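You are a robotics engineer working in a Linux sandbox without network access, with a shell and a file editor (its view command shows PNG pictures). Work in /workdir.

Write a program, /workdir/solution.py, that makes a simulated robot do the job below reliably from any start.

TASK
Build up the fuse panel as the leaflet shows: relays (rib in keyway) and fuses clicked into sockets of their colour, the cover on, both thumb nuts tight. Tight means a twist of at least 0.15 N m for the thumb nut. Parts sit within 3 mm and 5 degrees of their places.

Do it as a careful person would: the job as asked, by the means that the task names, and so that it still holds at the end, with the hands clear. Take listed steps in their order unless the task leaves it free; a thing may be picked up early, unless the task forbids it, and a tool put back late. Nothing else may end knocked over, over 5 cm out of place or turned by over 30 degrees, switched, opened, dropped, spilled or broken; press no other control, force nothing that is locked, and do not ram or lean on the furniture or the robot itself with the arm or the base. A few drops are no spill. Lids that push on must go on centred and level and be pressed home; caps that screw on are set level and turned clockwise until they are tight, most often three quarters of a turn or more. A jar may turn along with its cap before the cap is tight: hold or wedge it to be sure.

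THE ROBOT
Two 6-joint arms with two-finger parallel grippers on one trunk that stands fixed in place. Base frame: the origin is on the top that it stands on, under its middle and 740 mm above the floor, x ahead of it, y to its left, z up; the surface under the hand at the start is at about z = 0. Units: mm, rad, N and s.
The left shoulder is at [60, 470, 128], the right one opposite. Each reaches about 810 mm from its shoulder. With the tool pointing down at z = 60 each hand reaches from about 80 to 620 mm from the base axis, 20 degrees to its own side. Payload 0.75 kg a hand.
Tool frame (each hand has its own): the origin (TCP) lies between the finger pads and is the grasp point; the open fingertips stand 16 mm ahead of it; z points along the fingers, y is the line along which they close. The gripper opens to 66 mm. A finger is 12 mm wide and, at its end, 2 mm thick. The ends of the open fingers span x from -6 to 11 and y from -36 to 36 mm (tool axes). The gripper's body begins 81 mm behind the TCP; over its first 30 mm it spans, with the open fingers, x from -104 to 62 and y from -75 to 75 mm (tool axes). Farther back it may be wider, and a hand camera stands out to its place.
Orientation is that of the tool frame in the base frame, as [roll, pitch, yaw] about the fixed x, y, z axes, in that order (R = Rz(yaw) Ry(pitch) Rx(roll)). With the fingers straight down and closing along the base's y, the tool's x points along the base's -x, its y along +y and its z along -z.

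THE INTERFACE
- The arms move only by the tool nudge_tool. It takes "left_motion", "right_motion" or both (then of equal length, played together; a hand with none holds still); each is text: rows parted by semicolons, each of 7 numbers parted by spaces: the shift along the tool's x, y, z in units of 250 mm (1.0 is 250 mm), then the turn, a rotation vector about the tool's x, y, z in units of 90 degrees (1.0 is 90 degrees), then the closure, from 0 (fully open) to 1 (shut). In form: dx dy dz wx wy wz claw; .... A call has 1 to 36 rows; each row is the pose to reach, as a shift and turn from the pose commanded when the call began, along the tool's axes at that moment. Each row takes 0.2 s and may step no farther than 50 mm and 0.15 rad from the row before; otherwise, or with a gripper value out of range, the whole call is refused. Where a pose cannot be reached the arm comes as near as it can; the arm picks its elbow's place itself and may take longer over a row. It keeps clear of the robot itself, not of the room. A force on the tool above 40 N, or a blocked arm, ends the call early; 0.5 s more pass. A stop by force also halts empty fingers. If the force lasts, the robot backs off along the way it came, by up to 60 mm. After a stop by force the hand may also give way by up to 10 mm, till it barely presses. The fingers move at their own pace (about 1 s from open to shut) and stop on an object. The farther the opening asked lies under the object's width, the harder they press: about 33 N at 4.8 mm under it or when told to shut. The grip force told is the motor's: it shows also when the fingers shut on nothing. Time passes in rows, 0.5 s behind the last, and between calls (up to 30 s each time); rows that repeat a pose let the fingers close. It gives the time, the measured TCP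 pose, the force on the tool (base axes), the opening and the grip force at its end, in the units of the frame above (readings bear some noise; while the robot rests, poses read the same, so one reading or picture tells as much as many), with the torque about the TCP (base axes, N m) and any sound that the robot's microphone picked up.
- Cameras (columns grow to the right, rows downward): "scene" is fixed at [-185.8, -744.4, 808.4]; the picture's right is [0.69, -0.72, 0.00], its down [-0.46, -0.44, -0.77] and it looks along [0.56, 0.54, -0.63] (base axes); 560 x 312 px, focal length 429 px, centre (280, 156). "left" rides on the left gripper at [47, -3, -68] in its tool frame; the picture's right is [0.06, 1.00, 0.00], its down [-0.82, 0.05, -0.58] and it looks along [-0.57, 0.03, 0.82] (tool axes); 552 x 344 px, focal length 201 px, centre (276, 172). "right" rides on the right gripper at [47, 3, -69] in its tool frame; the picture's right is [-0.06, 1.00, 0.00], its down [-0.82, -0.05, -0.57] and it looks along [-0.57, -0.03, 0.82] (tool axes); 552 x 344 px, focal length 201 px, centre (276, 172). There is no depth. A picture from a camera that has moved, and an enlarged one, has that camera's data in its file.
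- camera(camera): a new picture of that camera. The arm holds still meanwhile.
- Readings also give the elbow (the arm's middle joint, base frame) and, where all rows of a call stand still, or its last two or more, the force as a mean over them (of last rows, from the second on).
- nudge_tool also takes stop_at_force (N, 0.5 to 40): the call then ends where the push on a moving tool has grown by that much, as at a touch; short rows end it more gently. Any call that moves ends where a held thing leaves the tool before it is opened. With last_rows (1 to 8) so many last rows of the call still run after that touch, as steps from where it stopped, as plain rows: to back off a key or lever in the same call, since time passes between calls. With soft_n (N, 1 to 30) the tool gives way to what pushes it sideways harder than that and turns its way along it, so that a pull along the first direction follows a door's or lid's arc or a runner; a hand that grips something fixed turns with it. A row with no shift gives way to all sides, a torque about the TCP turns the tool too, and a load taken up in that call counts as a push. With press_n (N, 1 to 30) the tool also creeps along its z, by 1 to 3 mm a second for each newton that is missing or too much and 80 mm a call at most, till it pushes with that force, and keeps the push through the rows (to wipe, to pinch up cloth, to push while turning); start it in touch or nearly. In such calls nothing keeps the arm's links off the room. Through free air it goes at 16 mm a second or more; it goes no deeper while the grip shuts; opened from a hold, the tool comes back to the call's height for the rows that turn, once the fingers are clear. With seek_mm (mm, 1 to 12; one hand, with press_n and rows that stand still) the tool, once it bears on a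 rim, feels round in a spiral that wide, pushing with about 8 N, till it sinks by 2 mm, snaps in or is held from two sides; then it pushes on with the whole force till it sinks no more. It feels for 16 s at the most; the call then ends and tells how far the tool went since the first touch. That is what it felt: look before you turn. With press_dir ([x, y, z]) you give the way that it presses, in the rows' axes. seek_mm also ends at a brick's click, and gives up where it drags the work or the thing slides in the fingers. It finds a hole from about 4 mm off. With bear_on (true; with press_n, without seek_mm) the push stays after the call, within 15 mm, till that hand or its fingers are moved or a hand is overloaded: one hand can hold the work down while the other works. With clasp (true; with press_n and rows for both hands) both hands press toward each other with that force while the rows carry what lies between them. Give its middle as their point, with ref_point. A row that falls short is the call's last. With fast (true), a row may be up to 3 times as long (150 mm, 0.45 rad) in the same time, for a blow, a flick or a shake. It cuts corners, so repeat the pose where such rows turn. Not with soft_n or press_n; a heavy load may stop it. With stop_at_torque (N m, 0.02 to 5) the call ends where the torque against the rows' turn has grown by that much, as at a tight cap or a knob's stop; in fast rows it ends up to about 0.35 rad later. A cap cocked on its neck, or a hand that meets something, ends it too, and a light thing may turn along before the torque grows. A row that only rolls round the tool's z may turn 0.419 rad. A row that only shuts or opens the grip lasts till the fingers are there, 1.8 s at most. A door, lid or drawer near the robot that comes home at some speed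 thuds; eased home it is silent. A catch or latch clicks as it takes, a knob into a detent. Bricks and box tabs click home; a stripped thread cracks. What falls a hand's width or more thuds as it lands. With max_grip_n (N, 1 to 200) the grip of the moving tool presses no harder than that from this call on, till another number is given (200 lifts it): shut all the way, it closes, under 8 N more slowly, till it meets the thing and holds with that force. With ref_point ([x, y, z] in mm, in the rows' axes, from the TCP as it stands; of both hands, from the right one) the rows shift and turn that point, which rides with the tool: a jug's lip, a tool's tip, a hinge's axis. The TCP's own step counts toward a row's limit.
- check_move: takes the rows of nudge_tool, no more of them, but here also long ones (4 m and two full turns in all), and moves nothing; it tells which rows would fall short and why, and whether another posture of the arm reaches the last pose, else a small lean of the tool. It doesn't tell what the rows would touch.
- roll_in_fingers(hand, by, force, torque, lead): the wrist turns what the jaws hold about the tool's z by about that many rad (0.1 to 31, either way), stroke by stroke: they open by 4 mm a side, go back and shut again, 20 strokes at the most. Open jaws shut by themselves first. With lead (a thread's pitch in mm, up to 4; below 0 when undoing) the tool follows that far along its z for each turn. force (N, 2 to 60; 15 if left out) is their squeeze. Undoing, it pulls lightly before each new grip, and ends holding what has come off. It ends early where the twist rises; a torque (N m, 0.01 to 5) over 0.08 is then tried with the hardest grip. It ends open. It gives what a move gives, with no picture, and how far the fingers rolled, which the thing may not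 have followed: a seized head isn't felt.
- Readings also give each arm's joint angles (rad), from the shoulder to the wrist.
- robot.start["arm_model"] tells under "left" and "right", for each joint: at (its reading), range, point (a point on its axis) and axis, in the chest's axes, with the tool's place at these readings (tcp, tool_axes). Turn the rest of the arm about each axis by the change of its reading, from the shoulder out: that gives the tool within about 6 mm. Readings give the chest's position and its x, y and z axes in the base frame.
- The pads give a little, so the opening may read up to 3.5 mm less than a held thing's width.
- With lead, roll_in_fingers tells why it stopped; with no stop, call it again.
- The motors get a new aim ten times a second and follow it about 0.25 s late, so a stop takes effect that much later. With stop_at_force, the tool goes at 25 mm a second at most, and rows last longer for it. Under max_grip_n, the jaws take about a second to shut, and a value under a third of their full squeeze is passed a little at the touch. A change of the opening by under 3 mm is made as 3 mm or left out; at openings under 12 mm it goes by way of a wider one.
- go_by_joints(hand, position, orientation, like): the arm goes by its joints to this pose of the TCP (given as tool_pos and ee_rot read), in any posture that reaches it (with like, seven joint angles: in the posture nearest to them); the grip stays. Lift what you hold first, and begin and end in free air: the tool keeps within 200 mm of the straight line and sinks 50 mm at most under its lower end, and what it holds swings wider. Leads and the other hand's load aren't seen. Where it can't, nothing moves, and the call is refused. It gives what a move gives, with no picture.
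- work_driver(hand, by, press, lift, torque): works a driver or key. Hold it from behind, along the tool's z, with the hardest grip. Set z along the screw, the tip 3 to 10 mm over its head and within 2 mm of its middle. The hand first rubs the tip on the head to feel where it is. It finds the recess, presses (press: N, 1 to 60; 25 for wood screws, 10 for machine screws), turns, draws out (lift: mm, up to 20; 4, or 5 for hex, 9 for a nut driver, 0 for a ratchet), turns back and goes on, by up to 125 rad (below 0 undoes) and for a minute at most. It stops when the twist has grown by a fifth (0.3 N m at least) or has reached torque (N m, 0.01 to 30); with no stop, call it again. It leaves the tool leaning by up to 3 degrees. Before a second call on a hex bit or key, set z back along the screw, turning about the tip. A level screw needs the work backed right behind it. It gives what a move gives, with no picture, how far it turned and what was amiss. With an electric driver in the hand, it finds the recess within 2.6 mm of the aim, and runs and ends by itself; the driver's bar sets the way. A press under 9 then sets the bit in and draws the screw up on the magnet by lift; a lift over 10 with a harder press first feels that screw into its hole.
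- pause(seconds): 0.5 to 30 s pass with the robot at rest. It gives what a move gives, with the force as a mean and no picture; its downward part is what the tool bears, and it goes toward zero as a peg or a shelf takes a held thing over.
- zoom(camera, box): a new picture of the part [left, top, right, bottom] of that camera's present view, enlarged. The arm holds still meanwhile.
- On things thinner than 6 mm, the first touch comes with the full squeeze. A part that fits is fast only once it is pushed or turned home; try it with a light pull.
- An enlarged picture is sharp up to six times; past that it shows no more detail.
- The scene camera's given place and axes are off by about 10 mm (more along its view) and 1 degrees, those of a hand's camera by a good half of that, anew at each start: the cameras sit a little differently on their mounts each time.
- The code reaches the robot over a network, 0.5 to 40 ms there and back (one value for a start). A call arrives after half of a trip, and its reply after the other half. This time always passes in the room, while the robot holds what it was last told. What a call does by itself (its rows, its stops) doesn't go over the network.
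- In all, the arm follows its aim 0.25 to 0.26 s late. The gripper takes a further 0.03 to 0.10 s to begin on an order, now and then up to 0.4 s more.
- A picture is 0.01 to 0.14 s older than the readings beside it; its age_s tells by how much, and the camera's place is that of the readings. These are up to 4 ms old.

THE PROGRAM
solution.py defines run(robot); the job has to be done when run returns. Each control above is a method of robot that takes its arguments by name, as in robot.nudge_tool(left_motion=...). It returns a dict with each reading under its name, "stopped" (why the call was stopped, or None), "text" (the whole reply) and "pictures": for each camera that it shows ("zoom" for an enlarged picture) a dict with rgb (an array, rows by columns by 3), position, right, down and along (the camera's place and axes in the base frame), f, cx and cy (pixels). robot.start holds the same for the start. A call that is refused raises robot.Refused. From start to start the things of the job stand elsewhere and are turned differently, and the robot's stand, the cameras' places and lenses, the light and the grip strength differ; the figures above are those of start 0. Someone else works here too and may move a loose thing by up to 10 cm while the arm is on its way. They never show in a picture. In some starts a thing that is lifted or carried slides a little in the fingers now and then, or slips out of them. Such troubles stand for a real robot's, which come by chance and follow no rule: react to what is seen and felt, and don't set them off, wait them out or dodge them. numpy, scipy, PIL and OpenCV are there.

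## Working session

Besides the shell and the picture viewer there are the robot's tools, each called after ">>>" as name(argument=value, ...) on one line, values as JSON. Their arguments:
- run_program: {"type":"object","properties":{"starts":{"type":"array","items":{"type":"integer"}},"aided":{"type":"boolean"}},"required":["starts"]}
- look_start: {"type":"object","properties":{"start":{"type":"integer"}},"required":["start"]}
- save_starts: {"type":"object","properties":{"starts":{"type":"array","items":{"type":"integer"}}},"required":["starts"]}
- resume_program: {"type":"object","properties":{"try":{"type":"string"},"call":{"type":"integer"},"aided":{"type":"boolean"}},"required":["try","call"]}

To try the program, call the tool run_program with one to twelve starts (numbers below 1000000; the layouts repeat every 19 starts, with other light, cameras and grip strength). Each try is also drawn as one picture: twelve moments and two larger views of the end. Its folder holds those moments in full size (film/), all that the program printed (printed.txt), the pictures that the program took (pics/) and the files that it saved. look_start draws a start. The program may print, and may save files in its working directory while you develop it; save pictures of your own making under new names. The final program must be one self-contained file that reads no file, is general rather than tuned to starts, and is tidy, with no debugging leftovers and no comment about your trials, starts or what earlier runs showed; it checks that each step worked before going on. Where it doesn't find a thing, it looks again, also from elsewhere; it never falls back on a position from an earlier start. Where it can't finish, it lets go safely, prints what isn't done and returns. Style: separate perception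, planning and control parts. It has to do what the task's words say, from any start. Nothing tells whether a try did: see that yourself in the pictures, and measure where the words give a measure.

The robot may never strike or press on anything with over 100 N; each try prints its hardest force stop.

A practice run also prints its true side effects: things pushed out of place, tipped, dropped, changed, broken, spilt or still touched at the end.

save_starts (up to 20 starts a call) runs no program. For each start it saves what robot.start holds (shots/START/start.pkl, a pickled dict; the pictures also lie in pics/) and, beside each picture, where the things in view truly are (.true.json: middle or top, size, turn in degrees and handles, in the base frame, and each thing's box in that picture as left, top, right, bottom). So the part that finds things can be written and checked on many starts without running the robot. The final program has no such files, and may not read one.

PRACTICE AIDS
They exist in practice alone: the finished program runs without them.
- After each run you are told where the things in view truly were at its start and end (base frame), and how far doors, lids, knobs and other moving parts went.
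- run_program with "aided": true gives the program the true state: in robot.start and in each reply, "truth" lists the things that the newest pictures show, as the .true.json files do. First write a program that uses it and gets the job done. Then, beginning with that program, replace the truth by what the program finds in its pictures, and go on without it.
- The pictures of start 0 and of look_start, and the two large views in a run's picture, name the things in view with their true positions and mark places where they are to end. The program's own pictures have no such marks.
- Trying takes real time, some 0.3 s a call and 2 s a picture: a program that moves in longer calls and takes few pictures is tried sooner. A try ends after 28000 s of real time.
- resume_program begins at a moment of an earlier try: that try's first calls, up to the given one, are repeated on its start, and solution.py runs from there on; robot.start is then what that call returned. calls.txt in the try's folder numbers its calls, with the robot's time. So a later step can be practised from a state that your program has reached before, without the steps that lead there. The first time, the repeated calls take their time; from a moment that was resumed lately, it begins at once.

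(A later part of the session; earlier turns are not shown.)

View /workdir/tmp/g.png

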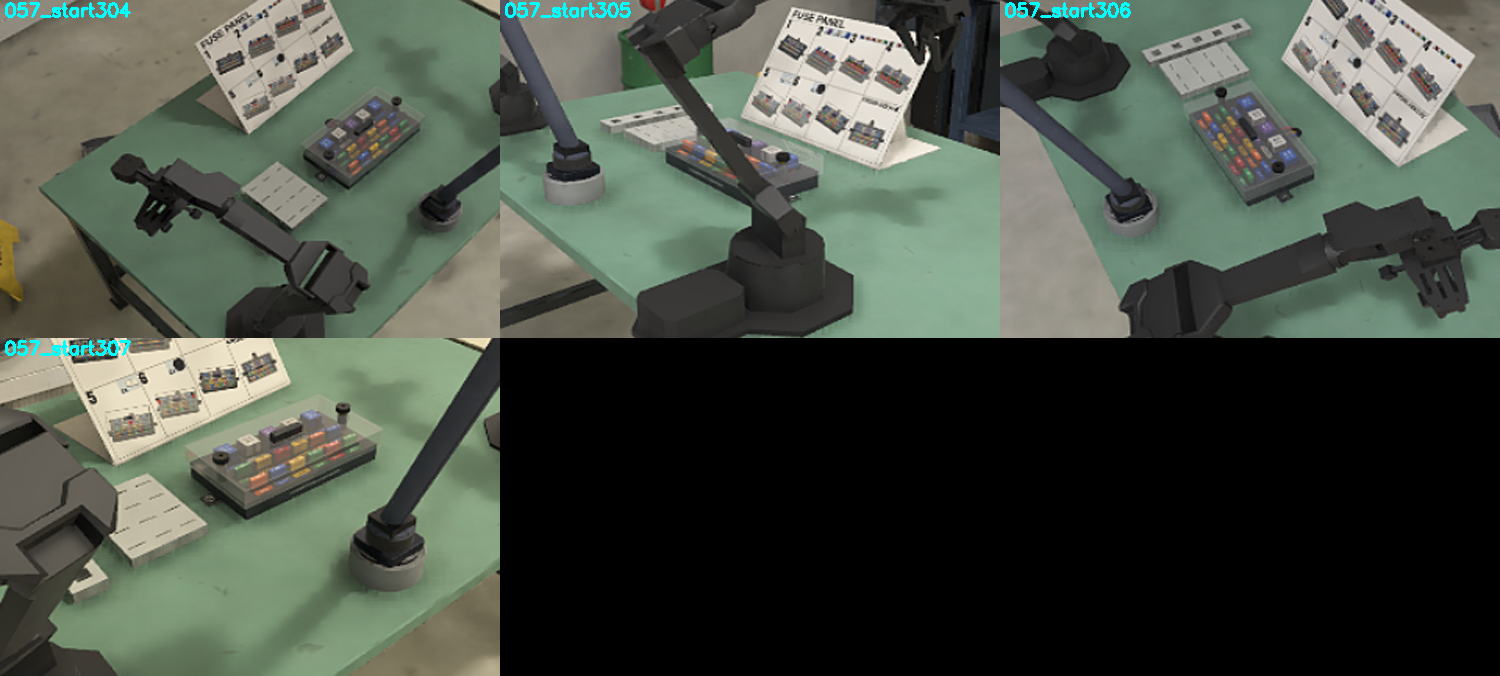

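>>> run_program(starts=[308,309,310,311,312,313,314,315])

```text
start 308: the program ran to its end; ended at 2308 s after 1647 calls; force stops 0; side effects: none; picture: runs/058_start308/film.png
truly, at the start (base frame, mm): panel cover middle [374.0, -475.0, 29.0], turned 4.0 degrees; blue relay middle [593.0, 381.0, 14.0], turned 138.0 degrees; white relay middle [119.0, 157.0, 14.0], turned 32.0 degrees; purple relay middle [402.0, 422.0, 14.0], turned 56.0 degrees; white relay middle [575.0, 284.0, 14.0], turned 151.0 degrees; blue relay middle [61.0, 259.0, 14.0], turned 135.0 degrees; green blade fuse middle [508.0, 181.0, 5.0], turned -43.0 degrees; yellow blade fuse middle [397.0, 275.0, 5.0], turned 26.0 degrees; red blade fuse middle [394.0, -180.0, 5.0], turned 158.0 degrees; yellow blade fuse middle [446.0, 217.0, 5.0], turned 33.0 degrees; orange blade fuse middle [433.0, -39.0, 5.0], turned -85.0 degrees; blue blade fuse middle [612.0, 194.0, 5.0], turned 139.0 degrees; orange blade fuse middle [131.0, 237.0, 5.0], turned -109.0 degrees; blue blade fuse middle [425.0, -103.0, 5.0], turned -25.0 degrees; yellow blade fuse middle [149.0, -39.0, 5.0], turned 89.0 degrees; green blade fuse middle [158.0, 35.0, 5.0], turned 76.0 degrees
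truly, at the end (base frame, mm): panel cover middle [274.0, -51.0, 59.0], turned 90.0 degrees; blue relay middle [314.0, 39.0, 41.0], turned -90.0 degrees; white relay middle [314.0, -95.0, 42.0], turned -90.0 degrees; purple relay middle [314.0, -50.0, 41.0], turned -90.0 degrees; white relay middle [314.0, -6.0, 42.0], turned -90.0 degrees; blue relay middle [314.0, -139.0, 42.0], turned -90.0 degrees; green blade fuse middle [226.0, -68.0, 39.0], turned 90.0 degrees; yellow blade fuse middle [226.0, -31.0, 39.0], turned -90.0 degrees; red blade fuse middle [226.0, -105.0, 39.0], turned 90.0 degrees; yellow blade fuse middle [264.0, 6.0, 39.0], turned 90.0 degrees; blue blade fuse middle [226.0, 6.0, 39.0], turned 90.0 degrees; orange blade fuse middle [226.0, 42.0, 39.0], turned 90.0 degrees; blue blade fuse middle [264.0, -143.0, 39.0], turned 90.0 degrees; green blade fuse middle [264.0, 43.0, 39.0], turned 90.0 degrees; red blade fuse middle [264.0, -31.0, 39.0], turned 90.0 degrees; green blade fuse middle [226.0, -143.0, 39.0], turned 90.0 degrees
Trouble: the fingers missed the blue fuse.
The fuse panel is built up.

start 309: the program ran to its end; ended at 2150 s after 1542 calls; force stops 0; side effects: none; picture: runs/058_start309/film.png
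truly, at the start (base frame, mm): panel cover middle [452.0, -484.0, 29.0], turned -176.0 degrees; blue relay middle [87.0, 109.0, 14.0], turned 133.0 degrees; white relay middle [242.0, 115.0, 15.0], turned 166.0 degrees; purple relay middle [451.0, 154.0, 14.0], turned -135.0 degrees; white relay middle [532.0, 233.0, 14.0], turned 173.0 degrees; blue relay middle [130.0, 298.0, 14.0], turned 17.0 degrees; green blade fuse middle [525.0, 383.0, 5.0], turned 67.0 degrees; yellow blade fuse middle [329.0, 440.0, 5.0], turned 111.0 degrees; red blade fuse middle [460.0, 33.0, 5.0], turned 120.0 degrees; yellow blade fuse middle [320.0, 283.0, 5.0], turned 178.0 degrees; orange blade fuse middle [102.0, 44.0, 5.0], turned 112.0 degrees; blue blade fuse middle [188.0, 101.0, 5.0], turned 122.0 degrees; orange blade fuse middle [15.0, 180.0, 5.0], turned 150.0 degrees; blue blade fuse middle [186.0, 178.0, 5.0], turned 143.0 degrees; yellow blade fuse middle [455.0, 254.0, 5.0], turned -98.0 degrees; green blade fuse middle [428.0, -32.0, 5.0], turned -121.0 degrees
truly, at the end (base frame, mm): panel cover middle [274.0, -50.0, 59.0], turned -90.0 degrees; blue relay middle [314.0, 39.0, 41.0], turned -90.0 degrees; white relay middle [314.0, -5.0, 41.0], turned -90.0 degrees; purple relay middle [314.0, -50.0, 42.0], turned -90.0 degrees; white relay middle [314.0, -95.0, 41.0], turned -90.0 degrees; blue relay middle [314.0, -139.0, 42.0], turned -90.0 degrees; green blade fuse middle [226.0, -68.0, 39.0], turned 90.0 degrees; yellow blade fuse middle [264.0, -69.0, 39.0], turned 90.0 degrees; red blade fuse middle [226.0, -105.0, 39.0], turned 90.0 degrees; yellow blade fuse middle [226.0, -32.0, 39.0], turned 90.0 degrees; orange blade fuse middle [264.0, -106.0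, 39.0], turned 90.0 degrees; blue blade fuse middle [226.0, 6.0, 39.0], turned 90.0 degrees; orange blade fuse middle [226.0, 43.0, 39.0], turned 90.0 degrees; blue blade fuse middle [264.0, -143.0, 38.0], turned -90.0 degrees; yellow blade fuse middle [264.0, 6.0, 39.0], turned 90.0 degrees; green blade fuse middle [226.0, -143.0, 39.0], turned 90.0 degrees
Trouble: the orange fuse does not lie as expected.
The fuse panel is built up.

start 310: the program ran to its end; ended at 2643 s after 1864 calls; force stops 0; side effects: none; picture: runs/058_start310/film.png
truly, at the start (base frame, mm): panel cover middle [422.0, -480.0, 29.0], turned -164.0 degrees; blue relay middle [296.0, 376.0, 14.0], turned -143.0 degrees; white relay middle [431.0, 207.0, 14.0], turned 102.0 degrees; purple relay middle [450.0, 26.0, 14.0], turned 79.0 degrees; white relay middle [651.0, 211.0, 14.0], turned -115.0 degrees; blue relay middle [72.0, 130.0, 14.0], turned -146.0 degrees; green blade fuse middle [427.0, 161.0, 5.0], turned 178.0 degrees; yellow blade fuse middle [231.0, 62.0, 5.0], turned 138.0 degrees; red blade fuse middle [558.0, 196.0, 5.0], turned -107.0 degrees; yellow blade fuse middle [140.0, -104.0, 5.0], turned -165.0 degrees; orange blade fuse middle [406.0, 374.0, 5.0], turned 51.0 degrees; blue blade fuse middle [59.0, 246.0, 5.0], turned -62.0 degrees; orange blade fuse middle [423.0, 87.0, 5.0], turned 18.0 degrees; blue blade fuse middle [84.0, 20.0, 5.0], turned -125.0 degrees; yellow blade fuse middle [143.0, 294.0, 5.0], turned -15.0 degrees; green blade fuse middle [158.0, 27.0, 5.0], turned 162.0 degrees
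truly, at the end (base frame, mm): panel cover middle [276.0, -101.0, 59.0], turned -90.0 degrees; blue relay middle [314.0, -189.0, 41.0], turned -90.0 degrees; white relay middle [314.0, -145.0, 41.0], turned -90.0 degrees; purple relay middle [314.0, -100.0, 42.0], turned -90.0 degrees; white relay middle [314.0, -56.0, 42.0], turned -90.0 degrees; blue relay middle [314.0, -12.0, 42.0], turned -90.0 degrees; green blade fuse middle [226.0, -119.0, 39.0], turned 90.0 degrees; red blade fuse middle [226.0, -156.0, 39.0], turned 90.0 degrees; orange blade fuse middle [264.0, -156.0, 39.0], turned 90.0 degrees; orange blade fuse middle [226.0, -8.0, 39.0], turned 90.0 degrees; blue blade fuse middle [226.0, -45.0, 38.0], turned 90.0 degrees; red blade fuse middle [264.0, -82.0, 39.0], turned 90.0 degrees; green blade fuse middle [264.0, -7.0, 38.0], turned 90.0 degrees; thumb nut middle [275.0, 24.0, 77.0], turned 121.0 degrees; thumb nut middle [275.0, -224.0, 77.0], turned -76.0 degrees; relay carrier middle [330.0, 275.0, 10.0], turned -90.0 degrees
Trouble: the white relay does not lie as expected.
Trouble: the orange fuse in row 2, place 2 from the right did not click.
The fuse panel is built up.

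start 311: the program ran to its end; ended at 2385 s after 1717 calls; force stops 0; side effects: none; picture: runs/058_start311/film.png
truly, at the start (base frame, mm): panel cover middle [331.0, -376.0, 29.0], turned -168.0 degrees; blue relay middle [518.0, 247.0, 14.0], turned 101.0 degrees; white relay middle [494.0, 399.0, 14.0], turned -54.0 degrees; purple relay middle [476.0, 16.0, 14.0], turned -37.0 degrees; white relay middle [368.0, 396.0, 14.0], turned 45.0 degrees; blue relay middle [62.0, 293.0, 14.0], turned -21.0 degrees; green blade fuse middle [290.0, 106.0, 10.0], turned 78.0 degrees; yellow blade fuse middle [110.0, 7.0, 5.0], turned -99.0 degrees; red blade fuse middle [123.0, -77.0, 5.0], turned -153.0 degrees; yellow blade fuse middle [429.0, 114.0, 5.0], turned 49.0 degrees; orange blade fuse middle [283.0, 416.0, 5.0], turned 145.0 degrees; blue blade fuse middle [436.0, -56.0, 5.0], turned 58.0 degrees; orange blade fuse middle [149.0, 87.0, 5.0], turned 45.0 degrees; blue blade fuse middle [40.0, 146.0, 5.0], turned 141.0 degrees; yellow blade fuse middle [258.0, 119.0, 5.0], turned -112.0 degrees; green blade fuse middle [207.0, 439.0, 5.0], turned -56.0 degrees
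truly, at the end (base frame, mm): panel cover middle [275.0, -49.0, 59.0], turned -90.0 degrees; blue relay middle [314.0, -139.0, 41.0], turned -90.0 degrees; white relay middle [314.0, -95.0, 42.0], turned -90.0 degrees; purple relay middle [314.0, -50.0, 41.0], turned -90.0 degrees; white relay middle [314.0, -6.0, 41.0], turned -90.0 degrees; blue relay middle [314.0, 39.0, 41.0], turned -90.0 degrees; green blade fuse middle [226.0, -143.0, 39.0], turned 90.0 degrees; yellow blade fuse middle [264.0, -68.0, 39.0], turned 90.0 degrees; red blade fuse middle [226.0, -105.0, 39.0], turned 90.0 degrees; yellow blade fuse middle [264.0, 6.0, 39.0], turned 90.0 degrees; orange blade fuse middle [264.0, -105.0, 39.0], turned 90.0 degrees; blue blade fuse middle [226.0, 6.0, 39.0], turned 90.0 degrees; orange blade fuse middle [226.0, 43.0, 39.0], turned 90.0 degrees; blue blade fuse middle [264.0, -143.0, 39.0], turned 90.0 degrees; yellow blade fuse middle [226.0, -32.0, 39.0], turned 90.0 degrees; green blade fuse middle [226.0, -68.0, 39.0], turned 90.0 degrees
Trouble: the fingers missed the purple relay.
Trouble: the fingers missed the dark thumb nut.
The fuse panel is built up.

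start 312: the program ran to its end; ended at 3510 s after 3109 calls; force stops 0; side effects: none; picture: runs/058_start312/film.png
truly, at the start (base frame, mm): panel cover middle [386.0, -476.0, 29.0], turned 42.0 degrees; blue relay middle [514.0, 384.0, 14.0], turned 47.0 degrees; white relay middle [425.0, 107.0, 14.0], turned -133.0 degrees; purple relay middle [220.0, 406.0, 14.0], turned -149.0 degrees; white relay middle [311.0, 385.0, 14.0], turned -26.0 degrees; blue relay middle [69.0, 68.0, 14.0], turned 89.0 degrees; green blade fuse middle [395.0, 180.0, 5.0], turned -180.0 degrees; yellow blade fuse middle [285.0, 446.0, 5.0], turned -156.0 degrees; red blade fuse middle [122.0, -120.0, 5.0], turned 33.0 degrees; yellow blade fuse middle [441.0, 233.0, 5.0], turned 144.0 degrees; orange blade fuse middle [523.0, 204.0, 5.0], turned 126.0 degrees; blue blade fuse middle [522.0, 282.0, 5.0], turned 47.0 degrees; orange blade fuse middle [445.0, 16.0, 5.0], turned -156.0 degrees; blue blade fuse middle [414.0, 267.0, 5.0], turned 163.0 degrees; yellow blade fuse middle [440.0, -177.0, 5.0], turned 82.0 degrees; green blade fuse middle [299.0, 124.0, 6.0], turned -69.0 degrees
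truly, at the end (base frame, mm): panel cover middle [275.0, -51.0, 59.0], turned 90.0 degrees; blue relay middle [314.0, 39.0, 41.0], turned -90.0 degrees; white relay middle [314.0, -95.0, 42.0], turned -90.0 degrees; purple relay middle [314.0, -50.0, 42.0], turned -90.0 degrees; white relay middle [314.0, -6.0, 41.0], turned -90.0 degrees; blue relay middle [314.0, -139.0, 42.0], turned -90.0 degrees; green blade fuse middle [226.0, -69.0, 39.0], turned 90.0 degrees; yellow blade fuse middle [264.0, -69.0, 39.0], turned 90.0 degrees; red blade fuse middle [264.0, -31.0, 39.0], turned 90.0 degrees; yellow blade fuse middle [264.0, 5.0, 39.0], turned 90.0 degrees; orange blade fuse middle [226.0, 43.0, 39.0], turned 90.0 degrees; blue blade fuse middle [226.0, 5.0, 39.0], turned 90.0 degrees; orange blade fuse middle [264.0, -106.0, 39.0], turned 90.0 degrees; blue blade fuse middle [264.0, -143.0, 39.0], turned 90.0 degrees; yellow blade fuse middle [226.0, -31.0, 39.0], turned 90.0 degrees; green blade fuse middle [226.0, -142.0, 38.0], turned 90.0 degrees
Trouble: the left thumb nut is not tight yet.
Trouble: the left thumb nut is not tight yet.
Trouble: the left thumb nut is not tight yet.
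The fuse panel is built up.

start 313: the program ran to its end; ended at 2357 s after 1672 calls; force stops 1, the hardest at 41 N; side effects: none; picture: runs/058_start313/film.png
truly, at the start (base frame, mm): panel cover middle [292.0, -469.0, 29.0], turned 63.0 degrees; blue relay middle [449.0, 223.0, 14.0], turned -26.0 degrees; white relay middle [524.0, 373.0, 14.0], turned -33.0 degrees; purple relay middle [426.0, 309.0, 27.0], turned -90.0 degrees; white relay middle [156.0, 237.0, 14.0], turned 143.0 degrees; blue relay middle [168.0, 148.0, 14.0], turned 125.0 degrees; green blade fuse middle [417.0, 140.0, 5.0], turned -96.0 degrees; yellow blade fuse middle [299.0, 395.0, 5.0], turned 38.0 degrees; red blade fuse middle [544.0, 195.0, 5.0], turned -144.0 degrees; yellow blade fuse middle [427.0, 53.0, 5.0], turned -25.0 degrees; orange blade fuse middle [120.0, 303.0, 5.0], turned 120.0 degrees; blue blade fuse middle [299.0, 108.0, 8.0], turned -168.0 degrees; orange blade fuse middle [418.0, -8.0, 5.0], turned 159.0 degrees; blue blade fuse middle [355.0, 120.0, 5.0], turned -177.0 degrees; yellow blade fuse middle [396.0, -74.0, 6.0], turned -62.0 degrees; green blade fuse middle [390.0, 414.0, 5.0], turned 140.0 degrees
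truly, at the end (base frame, mm): panel cover middle [275.0, -51.0, 59.0], turned 90.0 degrees; blue relay middle [314.0, 39.0, 41.0], turned -90.0 degrees; white relay middle [314.0, -95.0, 42.0], turned -90.0 degrees; purple relay middle [315.0, -50.0, 41.0], turned -90.0 degrees; white relay middle [314.0, -6.0, 42.0], turned -90.0 degrees; blue relay middle [314.0, -139.0, 41.0], turned -90.0 degrees; green blade fuse middle [226.0, -142.0, 39.0], turned 90.0 degrees; yellow blade fuse middle [264.0, 6.0, 39.0], turned 90.0 degrees; red blade fuse middle [264.0, -31.0, 38.0], turned 90.0 degrees; yellow blade fuse middle [264.0, -69.0, 39.0], turned 90.0 degrees; orange blade fuse middle [226.0, 43.0, 39.0], turned 90.0 degrees; blue blade fuse middle [226.0, 5.0, 39.0], turned 90.0 degrees; orange blade fuse middle [264.0, -106.0, 38.0], turned 90.0 degrees; blue blade fuse middle [264.0, -143.0, 39.0], turned 90.0 degrees; yellow blade fuse middle [226.0, -31.0, 39.0], turned 90.0 degrees; green blade fuse middle [264.0, 43.0, 39.0], turned 90.0 degrees
Trouble: the fingers missed the orange fuse.
Trouble: the fingers missed the orange fuse.
Trouble: the orange fuse in row 3, place 6 from the right did not click.
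Trouble: the yellow fuse slipped from the fingers.
Trouble: the blue fuse does not lie as expected.
The fuse panel is built up.

start 314: the program ran to its end; ended at 2367 s after 1783 calls; force stops 0; side effects: none; picture: runs/058_start314/film.png
truly, at the start (base frame, mm): panel cover middle [409.0, -497.0, 29.0], turned 27.0 degrees; blue relay middle [82.0, -38.0, 14.0], turned -110.0 degrees; white relay middle [272.0, 355.0, 14.0], turned -65.0 degrees; purple relay middle [81.0, 203.0, 14.0], turned -61.0 degrees; white relay middle [116.0, 334.0, 14.0], turned -176.0 degrees; blue relay middle [368.0, 177.0, 14.0], turned -88.0 degrees; green blade fuse middle [495.0, 220.0, 5.0], turned 20.0 degrees; yellow blade fuse middle [44.0, -100.0, 5.0], turned -55.0 degrees; red blade fuse middle [77.0, 114.0, 5.0], turned 123.0 degrees; yellow blade fuse middle [352.0, 121.0, 5.0], turned -75.0 degrees; orange blade fuse middle [365.0, -54.0, 5.0], turned 63.0 degrees; blue blade fuse middle [205.0, 68.0, 5.0], turned -154.0 degrees; orange blade fuse middle [441.0, 169.0, 5.0], turned -178.0 degrees; blue blade fuse middle [427.0, 356.0, 5.0], turned 6.0 degrees; yellow blade fuse middle [86.0, 49.0, 5.0], turned 37.0 degrees; green blade fuse middle [126.0, 276.0, 5.0], turned 69.0 degrees
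truly, at the end (base frame, mm): panel cover middle [226.0, -100.0, 59.0], turned 90.0 degrees; blue relay middle [265.0, -189.0, 41.0], turned -90.0 degrees; white relay middle [265.0, -144.0, 41.0], turned -90.0 degrees; purple relay middle [265.0, -100.0, 41.0], turned -90.0 degrees; white relay middle [264.0, -56.0, 41.0], turned -90.0 degrees; blue relay middle [264.0, -11.0, 42.0], turned -90.0 degrees; green blade fuse middle [176.0, -119.0, 39.0], turned 90.0 degrees; yellow blade fuse middle [176.0, -82.0, 39.0], turned 90.0 degrees; red blade fuse middle [214.0, -82.0, 39.0], turned 90.0 degrees; yellow blade fuse middle [214.0, -118.0, 39.0], turned 90.0 degrees; orange blade fuse middle [176.0, -7.0, 39.0], turned -90.0 degrees; blue blade fuse middle [176.0, -45.0, 39.0], turned -90.0 degrees; orange blade fuse middle [214.0, -156.0, 39.0], turned 90.0 degrees; blue blade fuse middle [214.0, -193.0, 39.0], turned 90.0 degrees; yellow blade fuse middle [214.0, -44.0, 39.0], turned 90.0 degrees; green blade fuse middle [176.0, -193.0, 39.0], turned 90.0 degrees
Trouble: the white relay does not lie as expected.
The fuse panel is built up.

start 315: the program ran to its end; ended at 2374 s after 1635 calls; force stops 0; side effects: none; picture: runs/058_start315/film.png
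truly, at the start (base frame, mm): panel cover middle [359.0, -451.0, 29.0], turned -12.0 degrees; blue relay middle [404.0, 386.0, 14.0], turned -79.0 degrees; white relay middle [181.0, 417.0, 14.0], turned 45.0 degrees; purple relay middle [608.0, 263.0, 14.0], turned -45.0 degrees; white relay middle [69.0, 254.0, 14.0], turned -71.0 degrees; blue relay middle [397.0, 107.0, 14.0], turned -24.0 degrees; green blade fuse middle [98.0, 31.0, 5.0], turned 171.0 degrees; yellow blade fuse middle [257.0, 107.0, 10.0], turned -4.0 degrees; red blade fuse middle [397.0, 40.0, 5.0], turned -32.0 degrees; yellow blade fuse middle [377.0, 457.0, 5.0], turned 171.0 degrees; orange blade fuse middle [81.0, 152.0, 5.0], turned -128.0 degrees; blue blade fuse middle [332.0, 103.0, 5.0], turned -179.0 degrees; orange blade fuse middle [458.0, 127.0, 5.0], turned -133.0 degrees; blue blade fuse middle [160.0, 17.0, 5.0], turned -85.0 degrees; yellow blade fuse middle [463.0, 265.0, 5.0], turned -170.0 degrees; green blade fuse middle [182.0, 143.0, 5.0], turned -16.0 degrees
truly, at the end (base frame, mm): panel cover middle [274.0, -51.0, 59.0], turned 90.0 degrees; blue relay middle [314.0, 39.0, 41.0], turned -90.0 degrees; purple relay middle [314.0, -50.0, 42.0], turned -90.0 degrees; blue relay middle [314.0, -139.0, 41.0], turned -90.0 degrees; green blade fuse middle [264.0, 43.0, 39.0], turned 90.0 degrees; yellow blade fuse middle [226.0, -32.0, 39.0], turned 90.0 degrees; red blade fuse middle [264.0, -32.0, 38.0], turned 90.0 degrees; yellow blade fuse middle [264.0, 6.0, 39.0], turned 90.0 degrees; blue blade fuse middle [226.0, 5.0, 39.0], turned -90.0 degrees; orange blade fuse middle [226.0, 43.0, 39.0], turned 90.0 degrees; yellow blade fuse middle [264.0, -69.0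, 39.0], turned 90.0 degrees; green blade fuse middle [226.0, -142.0, 39.0], turned 90.0 degrees; red blade fuse middle [226.0, -106.0, 39.0], turned 90.0 degrees; thumb nut middle [275.0, -174.0, 77.0], turned 53.0 degrees; thumb nut middle [275.0, 74.0, 77.0], turned -55.0 degrees; relay carrier middle [330.0, 325.0, 10.0], turned -90.0 degrees
Trouble: the blue fuse does not lie as expected.
The fuse panel is built up.
```

```bash
cd /workdir && cmp solution.py fp.py && python3 ends2.py runs/058_start* && ls runs/058_start312 && cat runs/058_start312/printed.txt && cat ends2.py
```

```text
640 400
calls.txt
film
film.png
pics
printed.txt
solution.py
Trouble: the left thumb nut is not tight yet.
Trouble: the left thumb nut is not tight yet.
Trouble: the left thumb nut is not tight yet.
The fuse panel is built up.
import sys,cv2,numpy as np,glob
ims=[]
for d in sys.argv[1:]:
    im=cv2.imread(sorted(glob.glob(d+'/film/*.png'))[-1]); H,W=im.shape[:2]
    im=im[int(.3*H):int(.9*H),int(.2*W):int(.7*W)]; im=cv2.resize(im,(500,338),interpolation=cv2.INTER_CUBIC); cv2.putText(im,d.split('/')[-1],(4,16),0,.6,(255,255,0),2); ims.append(im)
while len(ims)%3: ims.append(ims[0]*0)
print(W,H)
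cv2.imwrite('tmp/g.png',np.vstack([np.hstack(ims[i:i+3]) for i in range(0,len(ims),3)]))
```

View /workdir/tmp/g.png

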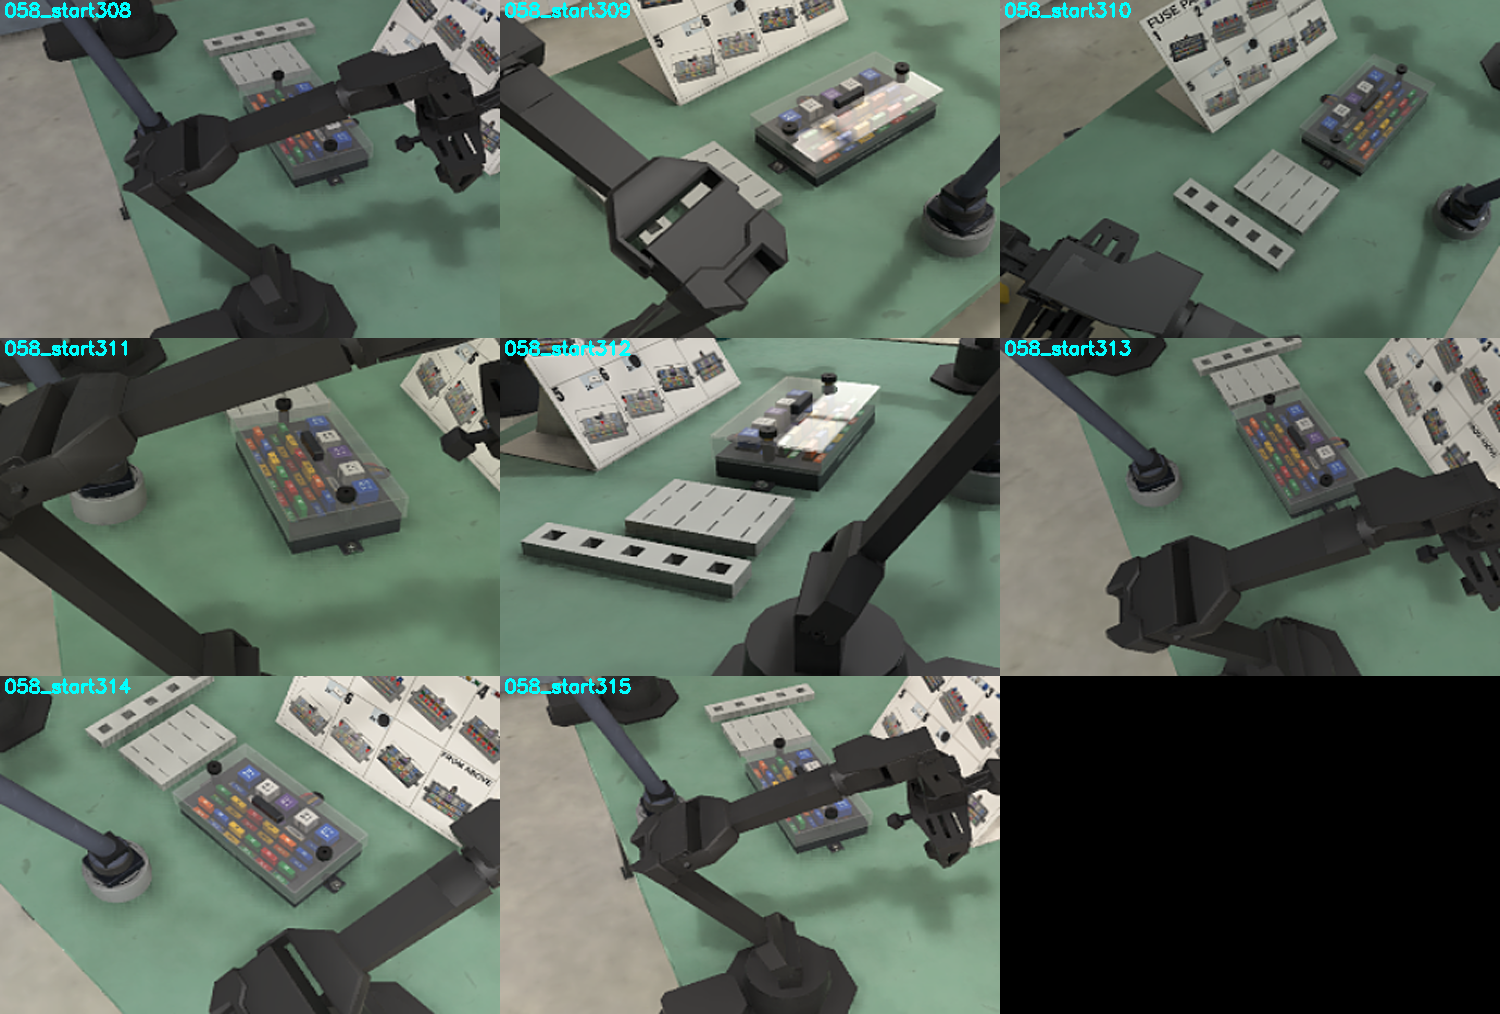

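View /workdir/runs/058_start312/film.png

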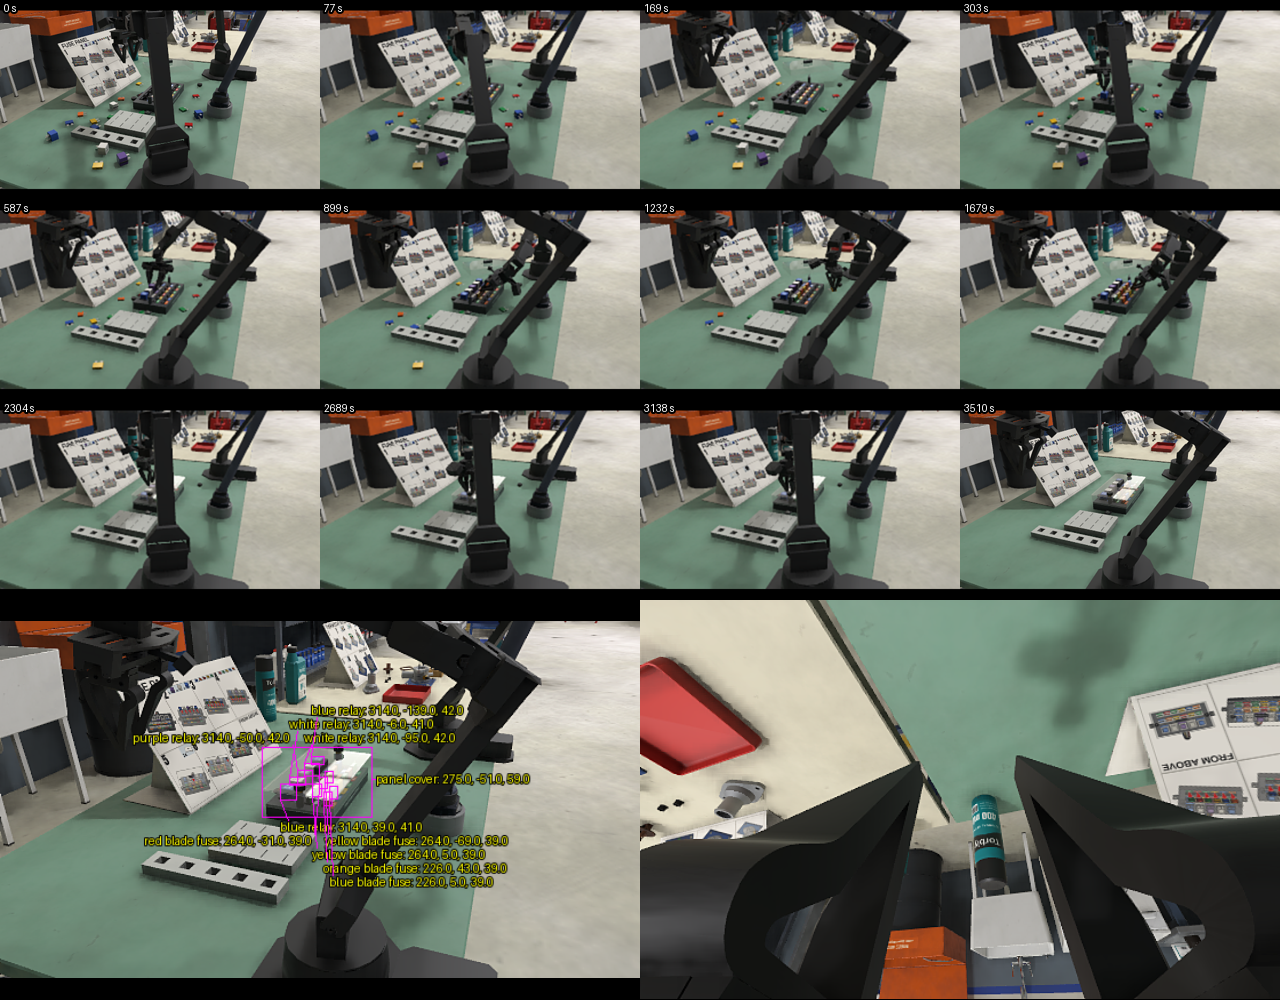

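```bash
cd /workdir && grep -n "not tight" solution.py; wc -l src/*; grep -n "def " src/8_*.py src/7_*.py | head -120
```

```text
2655:            raise Trouble(f"the {place} is not tight yet")
   123 src/1_geometry.py
   256 src/2_shapes.py
   373 src/3_control.py
   870 src/4_perception.py
   162 src/5_scene.py
   172 src/6_planning.py
   287 src/7_moves.py
   511 src/8_job.py
  2754 total
src/8_job.py:14:    def __init__(self, robot):
src/8_job.py:25:    def other(self, arm):
src/8_job.py:28:    def obstacles(self, arm, without=()):
src/8_job.py:34:    def travel(self, arm, q):
src/8_job.py:49:    def hover(self, arm, tool):
src/8_job.py:57:    def park(self, arm):
src/8_job.py:62:    def look_from(self, arm, postures, clearance=25):
src/8_job.py:76:    def read_fingertips(self, arm):
src/8_job.py:83:    def read_labels(self, arm):
src/8_job.py:101:    def find_panel(self):
src/8_job.py:109:    def calibrate(self):
src/8_job.py:124:    def survey(self):
src/8_job.py:134:    def get_bearings(self):
src/8_job.py:138:    def look_at(self, point, distances, headings):
src/8_job.py:145:    def inspect(self, point):
src/8_job.py:157:    def look_around(self, point):
src/8_job.py:165:    def examine(self, suspect):
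src/8_job.py:174:    def search(self, colour, kind, points):
src/8_job.py:180:    def look_everywhere(self, colour, kind):
src/8_job.py:189:    def clear_up(self, doubt):
src/8_job.py:206:    def planner(self, thing, *gone):
src/8_job.py:209:    def approach(self, arm, thing, tool, opening):
src/8_job.py:222:    def take(self, move):
src/8_job.py:242:    def draw_out(self, arm, support):
src/8_job.py:263:    def lay(self, arm, pose):
src/8_job.py:278:    def put_away(self, arm):
src/8_job.py:284:    def slide(self, thing, arm, tool, shift):
src/8_job.py:298:    def free(self, thing):
src/8_job.py:315:    def line_up(self, arm, seat):
src/8_job.py:337:    def offer(self, arm, seat, engage):
src/8_job.py:347:    def insert(self, move):
src/8_job.py:355:    def press_home(self, socket):
src/8_job.py:377:    def put_cover_on(self, move):
src/8_job.py:383:    def screw_on(self, move):
src/8_job.py:394:    def run_down(self, arm, place):
src/8_job.py:414:    def tighten(self, place):
src/8_job.py:428:    def effort(self, thing, places):
src/8_job.py:435:    def fetch(self, places):
src/8_job.py:445:    def bring(self, thing, places):
src/8_job.py:455:    def advance(self, step):
src/8_job.py:469:    def attempt(self, action, *arguments):
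src/8_job.py:486:    def build(self):
src/8_job.py:495:    def finish(self):
src/8_job.py:505:def run(robot):
src/7_moves.py:12:    def __init__(self, kind, axis, approach, tip, cost):
src/7_moves.py:19:def top_holds(kind, axes, leans, height):
src/7_moves.py:39:def carrying_holds(thing):
src/7_moves.py:55:def lowest_tip(R):
src/7_moves.py:60:def from_above(tool):
src/7_moves.py:64:def access(arm, tool, obstacles, widths, ease):
src/7_moves.py:84:def touches(point, obstacles, ease):
src/7_moves.py:102:    def __init__(self, thing, arm, hold, opening, cost):
src/7_moves.py:106:    def to(self, goal, place, cost):
src/7_moves.py:112:def cheapest(moves):
src/7_moves.py:116:def easier(direct, plan_detour):
src/7_moves.py:127:    def __init__(self, thing, obstacles, scene):
src/7_moves.py:131:    def take(self, pose, arm, hold, ease=0.2):
src/7_moves.py:141:    def takes(self, holds):
src/7_moves.py:146:    def best_seat(self, arm, hold, places):
src/7_moves.py:157:    def straight_in(self, places):
src/7_moves.py:162:    def out_of_rack(self, rack):
src/7_moves.py:181:    def free_spots(self, count):
src/7_moves.py:192:    def resting_poses(self, count):
src/7_moves.py:200:    def lay_down(self, poses, takes=None):
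src/7_moves.py:213:    def lay_ready(self, poses, ways):
src/7_moves.py:222:    def to_stage(self, places):
src/7_moves.py:228:    def into_the_open(self, away_from=None):
src/7_moves.py:233:    def ready_to_tip(self):
src/7_moves.py:242:    def best_move(self, places):
src/7_moves.py:253:    def drag(self):
src/7_moves.py:272:def free_place(arm, obstacles, scene):
```

```bash
cd /workdir && wc -l runs/058_start312/calls.txt && sed -n '1500,1530p' runs/058_start312/calls.txt | cut -c1-260
```

```text
3109 runs/058_start312/calls.txt
1500 2106.3 s nudge_tool
1501 2107.0 s nudge_tool
1502 2107.7 s nudge_tool
1503 2108.5 s nudge_tool
1504 2109.2 s nudge_tool
1505 2109.9 s nudge_tool
1506 2110.9 s nudge_tool
1507 2111.8 s nudge_tool
1508 2112.6 s nudge_tool
1509 2113.3 s nudge_tool
1510 2114.0 s nudge_tool
1511 2114.9 s nudge_tool
1512 2115.6 s nudge_tool
1513 2116.7 s nudge_tool
1514 2117.5 s nudge_tool
1515 2120.0 s nudge_tool
1516 2120.7 s nudge_tool
1517 2122.5 s nudge_tool
1518 2123.6 s nudge_tool
1519 2124.5 s nudge_tool
1520 2125.2 s go_by_joints
1521 2126.2 s nudge_tool
1522 2126.9 s nudge_tool
1523 2127.7 s nudge_tool
1524 2128.4 s nudge_tool
1525 2129.1 s nudge_tool
1526 2129.9 s nudge_tool
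1527 2130.6 s nudge_tool
1528 2131.3 s nudge_tool
1529 2132.1 s nudge_tool
1530 2132.8 s nudge_tool
```

```bash
cd /workdir && sed -n '200,511p' src/8_job.py
```

```text
        away = lambda point: norm(point[:2] - doubt.place[:2])
        nearby = [point for point in scene.hiding_places() if away(point) < 220]
        self.search(*doubt.sort, [doubt.place] + sorted(nearby, key=away))

    # ---- handling loose things

    def planner(self, thing, *gone):
        return MovePlanner(thing, {arm: self.obstacles(arm, (thing, *gone)) for arm in self.arms}, self.scene)

    def approach(self, arm, thing, tool, opening):
        """Hover over a tool pose (in the thing's frame) and measure the thing anew; returns the pose to go to."""
        self.hover(arm, thing.pose @ tool)
        arm.grip(opening)
        again = thing if thing.odd else find_again(arm.view(thing.place, thing.kind.radius + 20), thing)
        if again is None:
            self.scene.failed_tools.append(thing.pose @ tool)
            raise Trouble(f"the {thing} does not lie as expected", thing)
        turned, thing.pose = gap(again.pose, thing.pose)[1] > 1, again.pose
        if turned:
            raise Trouble(f"the rib of the {thing} is on another side")
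        return thing.pose @ tool

    def take(self, move):
        thing, arm = move.thing, move.arm
        tool = self.approach(arm, thing, move.hold.tool, move.opening)
        along_pads = (Z - tool[2, 1] * tool[:3, 1]) / (1 - tool[2, 1] ** 2)
        above = shifted(tool, (thing.top - apply(tool, TIP)[2] + 6) * along_pads)
        arm.line(above)
        arm.settle(above, 1.2, 3)
        arm.line(tool, 10)
        if arm.settle(tool) < 3.0:
            arm.grip(0)
        if not (-3.5 if move.place else -5) < arm.width - move.hold.width < 1.5:  # a pad may pass beside a relay's rib
            self.scene.failed_tools.append(tool)
            arm.grip(move.opening)
            raise Trouble(f"the fingers missed the {thing}", thing)
        self.scene.things.remove(thing)
        arm.load = Thing(thing.kind, thing.colour, inv(move.hold.tool))
        if move.support is not None:
            self.draw_out(arm, move.support)
        arm.line(shifted(tool, HOVER * Z))

    def draw_out(self, arm, support):
        """Draw the load up out of a rack, in which it may sit tight, while the other hand holds the rack down."""
        helper = self.busy = self.other(arm)
        grasp = arm.pose
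        try:
            helper.grip(0)
            self.hover(helper, support)
            helper.line(shifted(support, -4 * Z), 8)
            helper.press(helper.pose, -30 * Z)
            if not arm.work_loose():
                raise Trouble(f"the {arm.load} is stuck in its rack", arm.held)
        except Trouble:
            self.scene.failed_tools.append(grasp)
            arm.relax()
            arm.grip(45)
            raise
        finally:
            self.attempt(helper.rise, HOVER)
            self.attempt(self.park, helper)
            self.busy = arm

    def lay(self, arm, pose):
        """Lay the load down at a pose. Unless that is on its usual side, it may topple or roll."""
        load, tool = arm.load, pose @ inv(arm.load.pose)
        self.hover(arm, tool)
        arm.line(shifted(tool, 7 * Z))
        arm.settle(shifted(tool, 6 * Z), 1.5, 3)
        if not arm.touching:
            arm.line(shifted(tool, 0.8 * Z), 8)
        arm.grip(arm.width + 12)
        load.pose, load.checked, load.score = pose, True, 1.0
        self.scene.things.append(load)
        if not load.lies_as_usual:
            self.doubts.append(load)
        arm.line(shifted(tool, HOVER * Z))

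    def put_away(self, arm):
        """Lay the load down on any free patch of the table, much as it is held."""
        pose = free_place(arm, self.obstacles(arm), self.scene)
        self.lay(arm, pose)
        self.scene.things[-1].checked = False

    def slide(self, thing, arm, tool, shift):
        """Drag a thing along the table with the shut fingertips on its top."""
        tool = self.approach(arm, thing, inv(thing.pose) @ tool, 30)
        arm.grip(0)
        arm.line(shifted(tool, 8 * Z))
        arm.settle(shifted(tool, 7 * Z), 1.0)
        arm.line(tool, 8)
        arm.press(arm.pose, -6 * Z)
        arm.drag(shift, -6 * Z)
        arm.relax()
        arm.rise(HOVER)
        thing.pose = shifted(thing.pose, shift)
        self.doubts.append(thing)

    def free(self, thing):
        """Work toward a thing that the fingers cannot get at: take a neighbour away, or slide the thing out."""
        self.troubles += 1
        for other in self.scene.neighbours(thing):
            if self.planner(thing, other).takes(carrying_holds(thing)):
                if not other.checked:
                    return self.inspect(other.place)
                if move := self.planner(other).into_the_open(away_from=thing.place):
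                    self.take(move)
                    return self.lay(move.arm, move.goal)
        way = self.planner(thing).drag()
        if way is None:
            raise Trouble(f"the {thing} cannot be reached", thing)
        self.slide(thing, *way)

    # ---- fitting things to the panel

    def line_up(self, arm, seat):
        """Measure, over a seat, how the load sits in the fingers; returns the seat as this camera sees it."""
        load, scene = arm.load, self.scene
        corners = apply(inv(arm.mount @ twist(arm.mount_error)) @ load.pose, load.kind.body)
        box, views = arm.lens.box_around(corners, 14), []
        for by in ((-14, 6, HOVER), (7, -6, 34), (0, 0, 26)):
            arm.line(shifted(seat, by) @ inv(load.pose))
            views.append(arm.picture(box))
        grip = HandFit(views, load)
        if grip.share < 0.35:
            raise Trouble(f"the {load} does not show in the fingers")
        held = Thing(load.kind, load.colour, views[-1].tool @ grip.pose)
        read_print(views[-1], held)
        load.pose = inv(views[-1].tool) @ held.pose
        if gap(load.pose, grip.pose)[1] > 1:
            raise Trouble(f"the rib of the {load} is on another side")
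        view = arm.view(seat[:3, 3], 75)
        hidden = [Thing(load.kind, load.colour, view.tool @ load.pose)] + scene.fitted()
        view = view.without([thing.hulls(1.5)[0] for thing in hidden])
        fit = fit_labels([view], scene.panel, (3, 2, 1, 0.6), np.diag([6, 6, 10] + [4e5] * 3))
        return fit.pose @ inv(scene.panel) @ seat if fit.matched > 25 and fit.share > 0.45 else seat

    def offer(self, arm, seat, engage):
        """Bring the load over a seat and try a few times to engage it there. What cannot be lifted off again is engaged."""
        self.hover(arm, shifted(seat, RUN_UP + 20 * Z * (arm.load.kind is COVER)) @ inv(arm.load.pose))
        for _ in range(3):
            if engage(Fitting(arm, self.line_up(arm, seat))) or not arm.rise(20, 4.0):
                return
            self.troubles += 0.5
        self.scene.failed_tools.append(seat @ inv(arm.load.pose))
        raise Trouble(f"the {arm.load} does not go into its place")

    def insert(self, move):
        arm, socket = move.arm, move.place
        arm.heard.clear()
        self.offer(arm, move.goal, Fitting.push_in)
        socket.filled, socket.fast, socket.presses = True, arm.clicked, 0
        arm.grip(move.hold.width + 4)
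        arm.rise(30)

    def press_home(self, socket):
        """Press on the part in a socket with the shut fingertips till it clicks."""
        scene = self.scene
        top = apply(scene.panel, socket.middle + (socket.kind.size[2] / 2 + socket.started) * Z)
        ways = touches(top, {arm: self.obstacles(arm) for arm in self.arms}, 0.15)
        if not ways or socket.presses == 2:
            scene.count_as_loose(socket)
            raise Trouble(f"the {socket} has to be put in again")
        _, arm, tool = min(ways, key=lambda way: way[0] + norm(way[1].chain.shoulder - top) / 60 + scene.distrust(way[2])
                           + 0.2 * abs(way[1].chain.joints(way[2]) - way[1].q).sum())
        socket.presses += 1
        arm.grip(0)
        self.travel(arm, arm.chain.joints(shifted(tool, 19 * Z)))
        depth = arm.click(tool)
        socket.fast, socket.filled = arm.clicked, arm.clicked or depth < arm.NOTHING_THERE
        arm.line(shifted(tool, 29 * Z))
        if not socket.filled:
            raise Trouble(f"the {socket} is not in its socket", socket.content(scene.panel))
        if not socket.fast:
            scene.failed_tools.append(tool)
            raise Trouble(f"the {socket} did not click")

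    def put_cover_on(self, move):
        self.offer(move.arm, move.goal, Fitting.lower_onto_studs)
        move.place.filled = move.place.fast = True
        move.arm.grip(move.hold.width + 20)
        move.arm.rise(HOVER)

    def screw_on(self, move):
        arm, grip = move.arm, move.arm.load.pose
        wound_back = lambda seat: abs(arm.chain.joints(seat @ inv(grip))[5] + arm.STROKE / 2)
        seat = min(move.place.seats(self.scene.panel), key=wound_back)
        try:
            self.offer(arm, shifted(seat, move.place.started * Z), Fitting.start_thread)
        finally:  # a nut that has left the fingers over the stud may sit on it
            move.place.filled = arm.load is None and gap(arm.pose @ grip, seat)[0] < 45
        move.place.filled = True
        self.run_down(arm, move.place)

    def run_down(self, arm, place):
        """With the fingers around a nut on its stud, turn it stroke by stroke until it is tight."""
        nut = place.content(self.scene.panel, 3.5)
        wound_back = np.r_[arm.chain.joints(nut.pose @ FITTING_HOLDS[NUT][0].tool)[:5], -arm.STROKE / 2]
        for _ in range(14):
            arm.grip(38)
            arm.roll(wound_back[5] - arm.q[5], 0 * Z)
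            arm.settle(arm.chain.tool(wound_back))
            arm.grip(0, 15)
            place.filled = arm.width > 15
            place.fast = place.filled and not arm.roll(arm.STROKE, -4 * Z, stop_at_torque=0.1) and arm.withstands(TIGHT)
            if place.fast or not place.filled:
                break
        arm.grip(38)
        arm.rise(HOVER)
        if not place.filled:
            raise Trouble(f"the {place} is not on its stud", nut)
        if not place.fast:
            raise Trouble(f"the {place} is not tight yet")

    def tighten(self, place):
        """Go back to a nut that sits loose on its stud, and turn it tight."""
        nut = place.content(self.scene.panel, 3.5)
        move = cheapest(self.planner(nut).takes(FITTING_HOLDS[NUT]))
        if move is None:
            raise Trouble(f"the {place} cannot be reached")
        arm, tool = move.arm, nut.pose @ move.hold.tool
        self.hover(arm, tool)
        arm.grip(move.opening)
        arm.line(tool, 10)
        self.run_down(arm, place)

    # ---- what to do next

    def effort(self, thing, places):
        planner = self.planner(thing)
        move = planner.straight_in([place for place in places if place.suits(thing)])
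        if move:
            return move.cost - thing.checked
        return 20 + min([take.cost for take in planner.takes(carrying_holds(thing))], default=20) - thing.checked

    def fetch(self, places):
        """Bring the handiest thing one move nearer to one of the places."""
        things = [thing for thing in self.scene.things if any(place.suits(thing) for place in places)]
        if not things:
            return self.look_everywhere(places[0].colour, places[0].kind)
        thing = min(things, key=lambda thing: self.effort(thing, places))
        if not thing.checked:
            return self.inspect(thing.place)
        self.bring(thing, [place for place in places if place.suits(thing)])

    def bring(self, thing, places):
        """Make one move of a thing toward one of the places or, with none given, onto its usual side in the open."""
        move = self.planner(thing).best_move(places)
        if move is None:
            return self.free(thing)
        self.take(move)
        if move.place is None:
            return self.lay(move.arm, move.goal)
        {COVER: self.put_cover_on, NUT: self.screw_on}.get(thing.kind, self.insert)(move)

    def advance(self, step):
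        """Do the next thing toward a step of the leaflet."""
        loose = [place for place in step if place.filled and not place.fast]
        if self.busy and self.busy.load:
            self.put_away(self.busy)
        elif self.doubts:
            self.clear_up(self.doubts.pop())
        elif self.scene.odd_things():
            self.bring(self.scene.odd_things()[0], [])
        elif loose:
            (self.tighten if loose[0].kind is NUT else self.press_home)(loose[0])
        else:
            self.fetch([place for place in step if not place.filled])

    def attempt(self, action, *arguments):
        """Carry out an action; after a trouble, get the hand clear and note where things may have changed.

        A picture from which nothing can be reckoned counts as a trouble too.
        """
        while True:
            try:
                return action(*arguments)
            except (Trouble, ValueError, cv2.error) as trouble:
                print(f"Trouble: {trouble}.")
                self.troubles += 1
                if getattr(trouble, "doubt", None):
                    self.doubts.append(trouble.doubt)
                if self.busy is None or action == self.busy.rise:
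                    return
                action, arguments = self.busy.rise, [HOVER]

    def build(self):
        """Go through the leaflet's steps in their order, as far as possible."""
        for step in self.scene.steps:
            while not all(place.fast for place in step):
                if self.troubles > MOST_TROUBLES or self.actions > MOST_ACTIONS:
                    return
                self.actions += 1
                self.attempt(self.advance, step)

    def finish(self):
        """Let go, take the hands clear, and tell what is left to do."""
        if self.busy and self.busy.load:
            self.attempt(self.put_away, self.busy)
        if self.busy:
            self.attempt(self.park, self.busy)
        left = [str(place) for place in self.scene.places if not place.fast]
        print("Not done: " + "; ".join(left) + "." if left else "The fuse panel is built up.")


def run(robot):
    job = Job(robot)
    while job.scene.table is None and job.troubles < 3:
        job.attempt(job.get_bearings)
    if job.scene.table is not None:
        job.build()
    job.finish()
```

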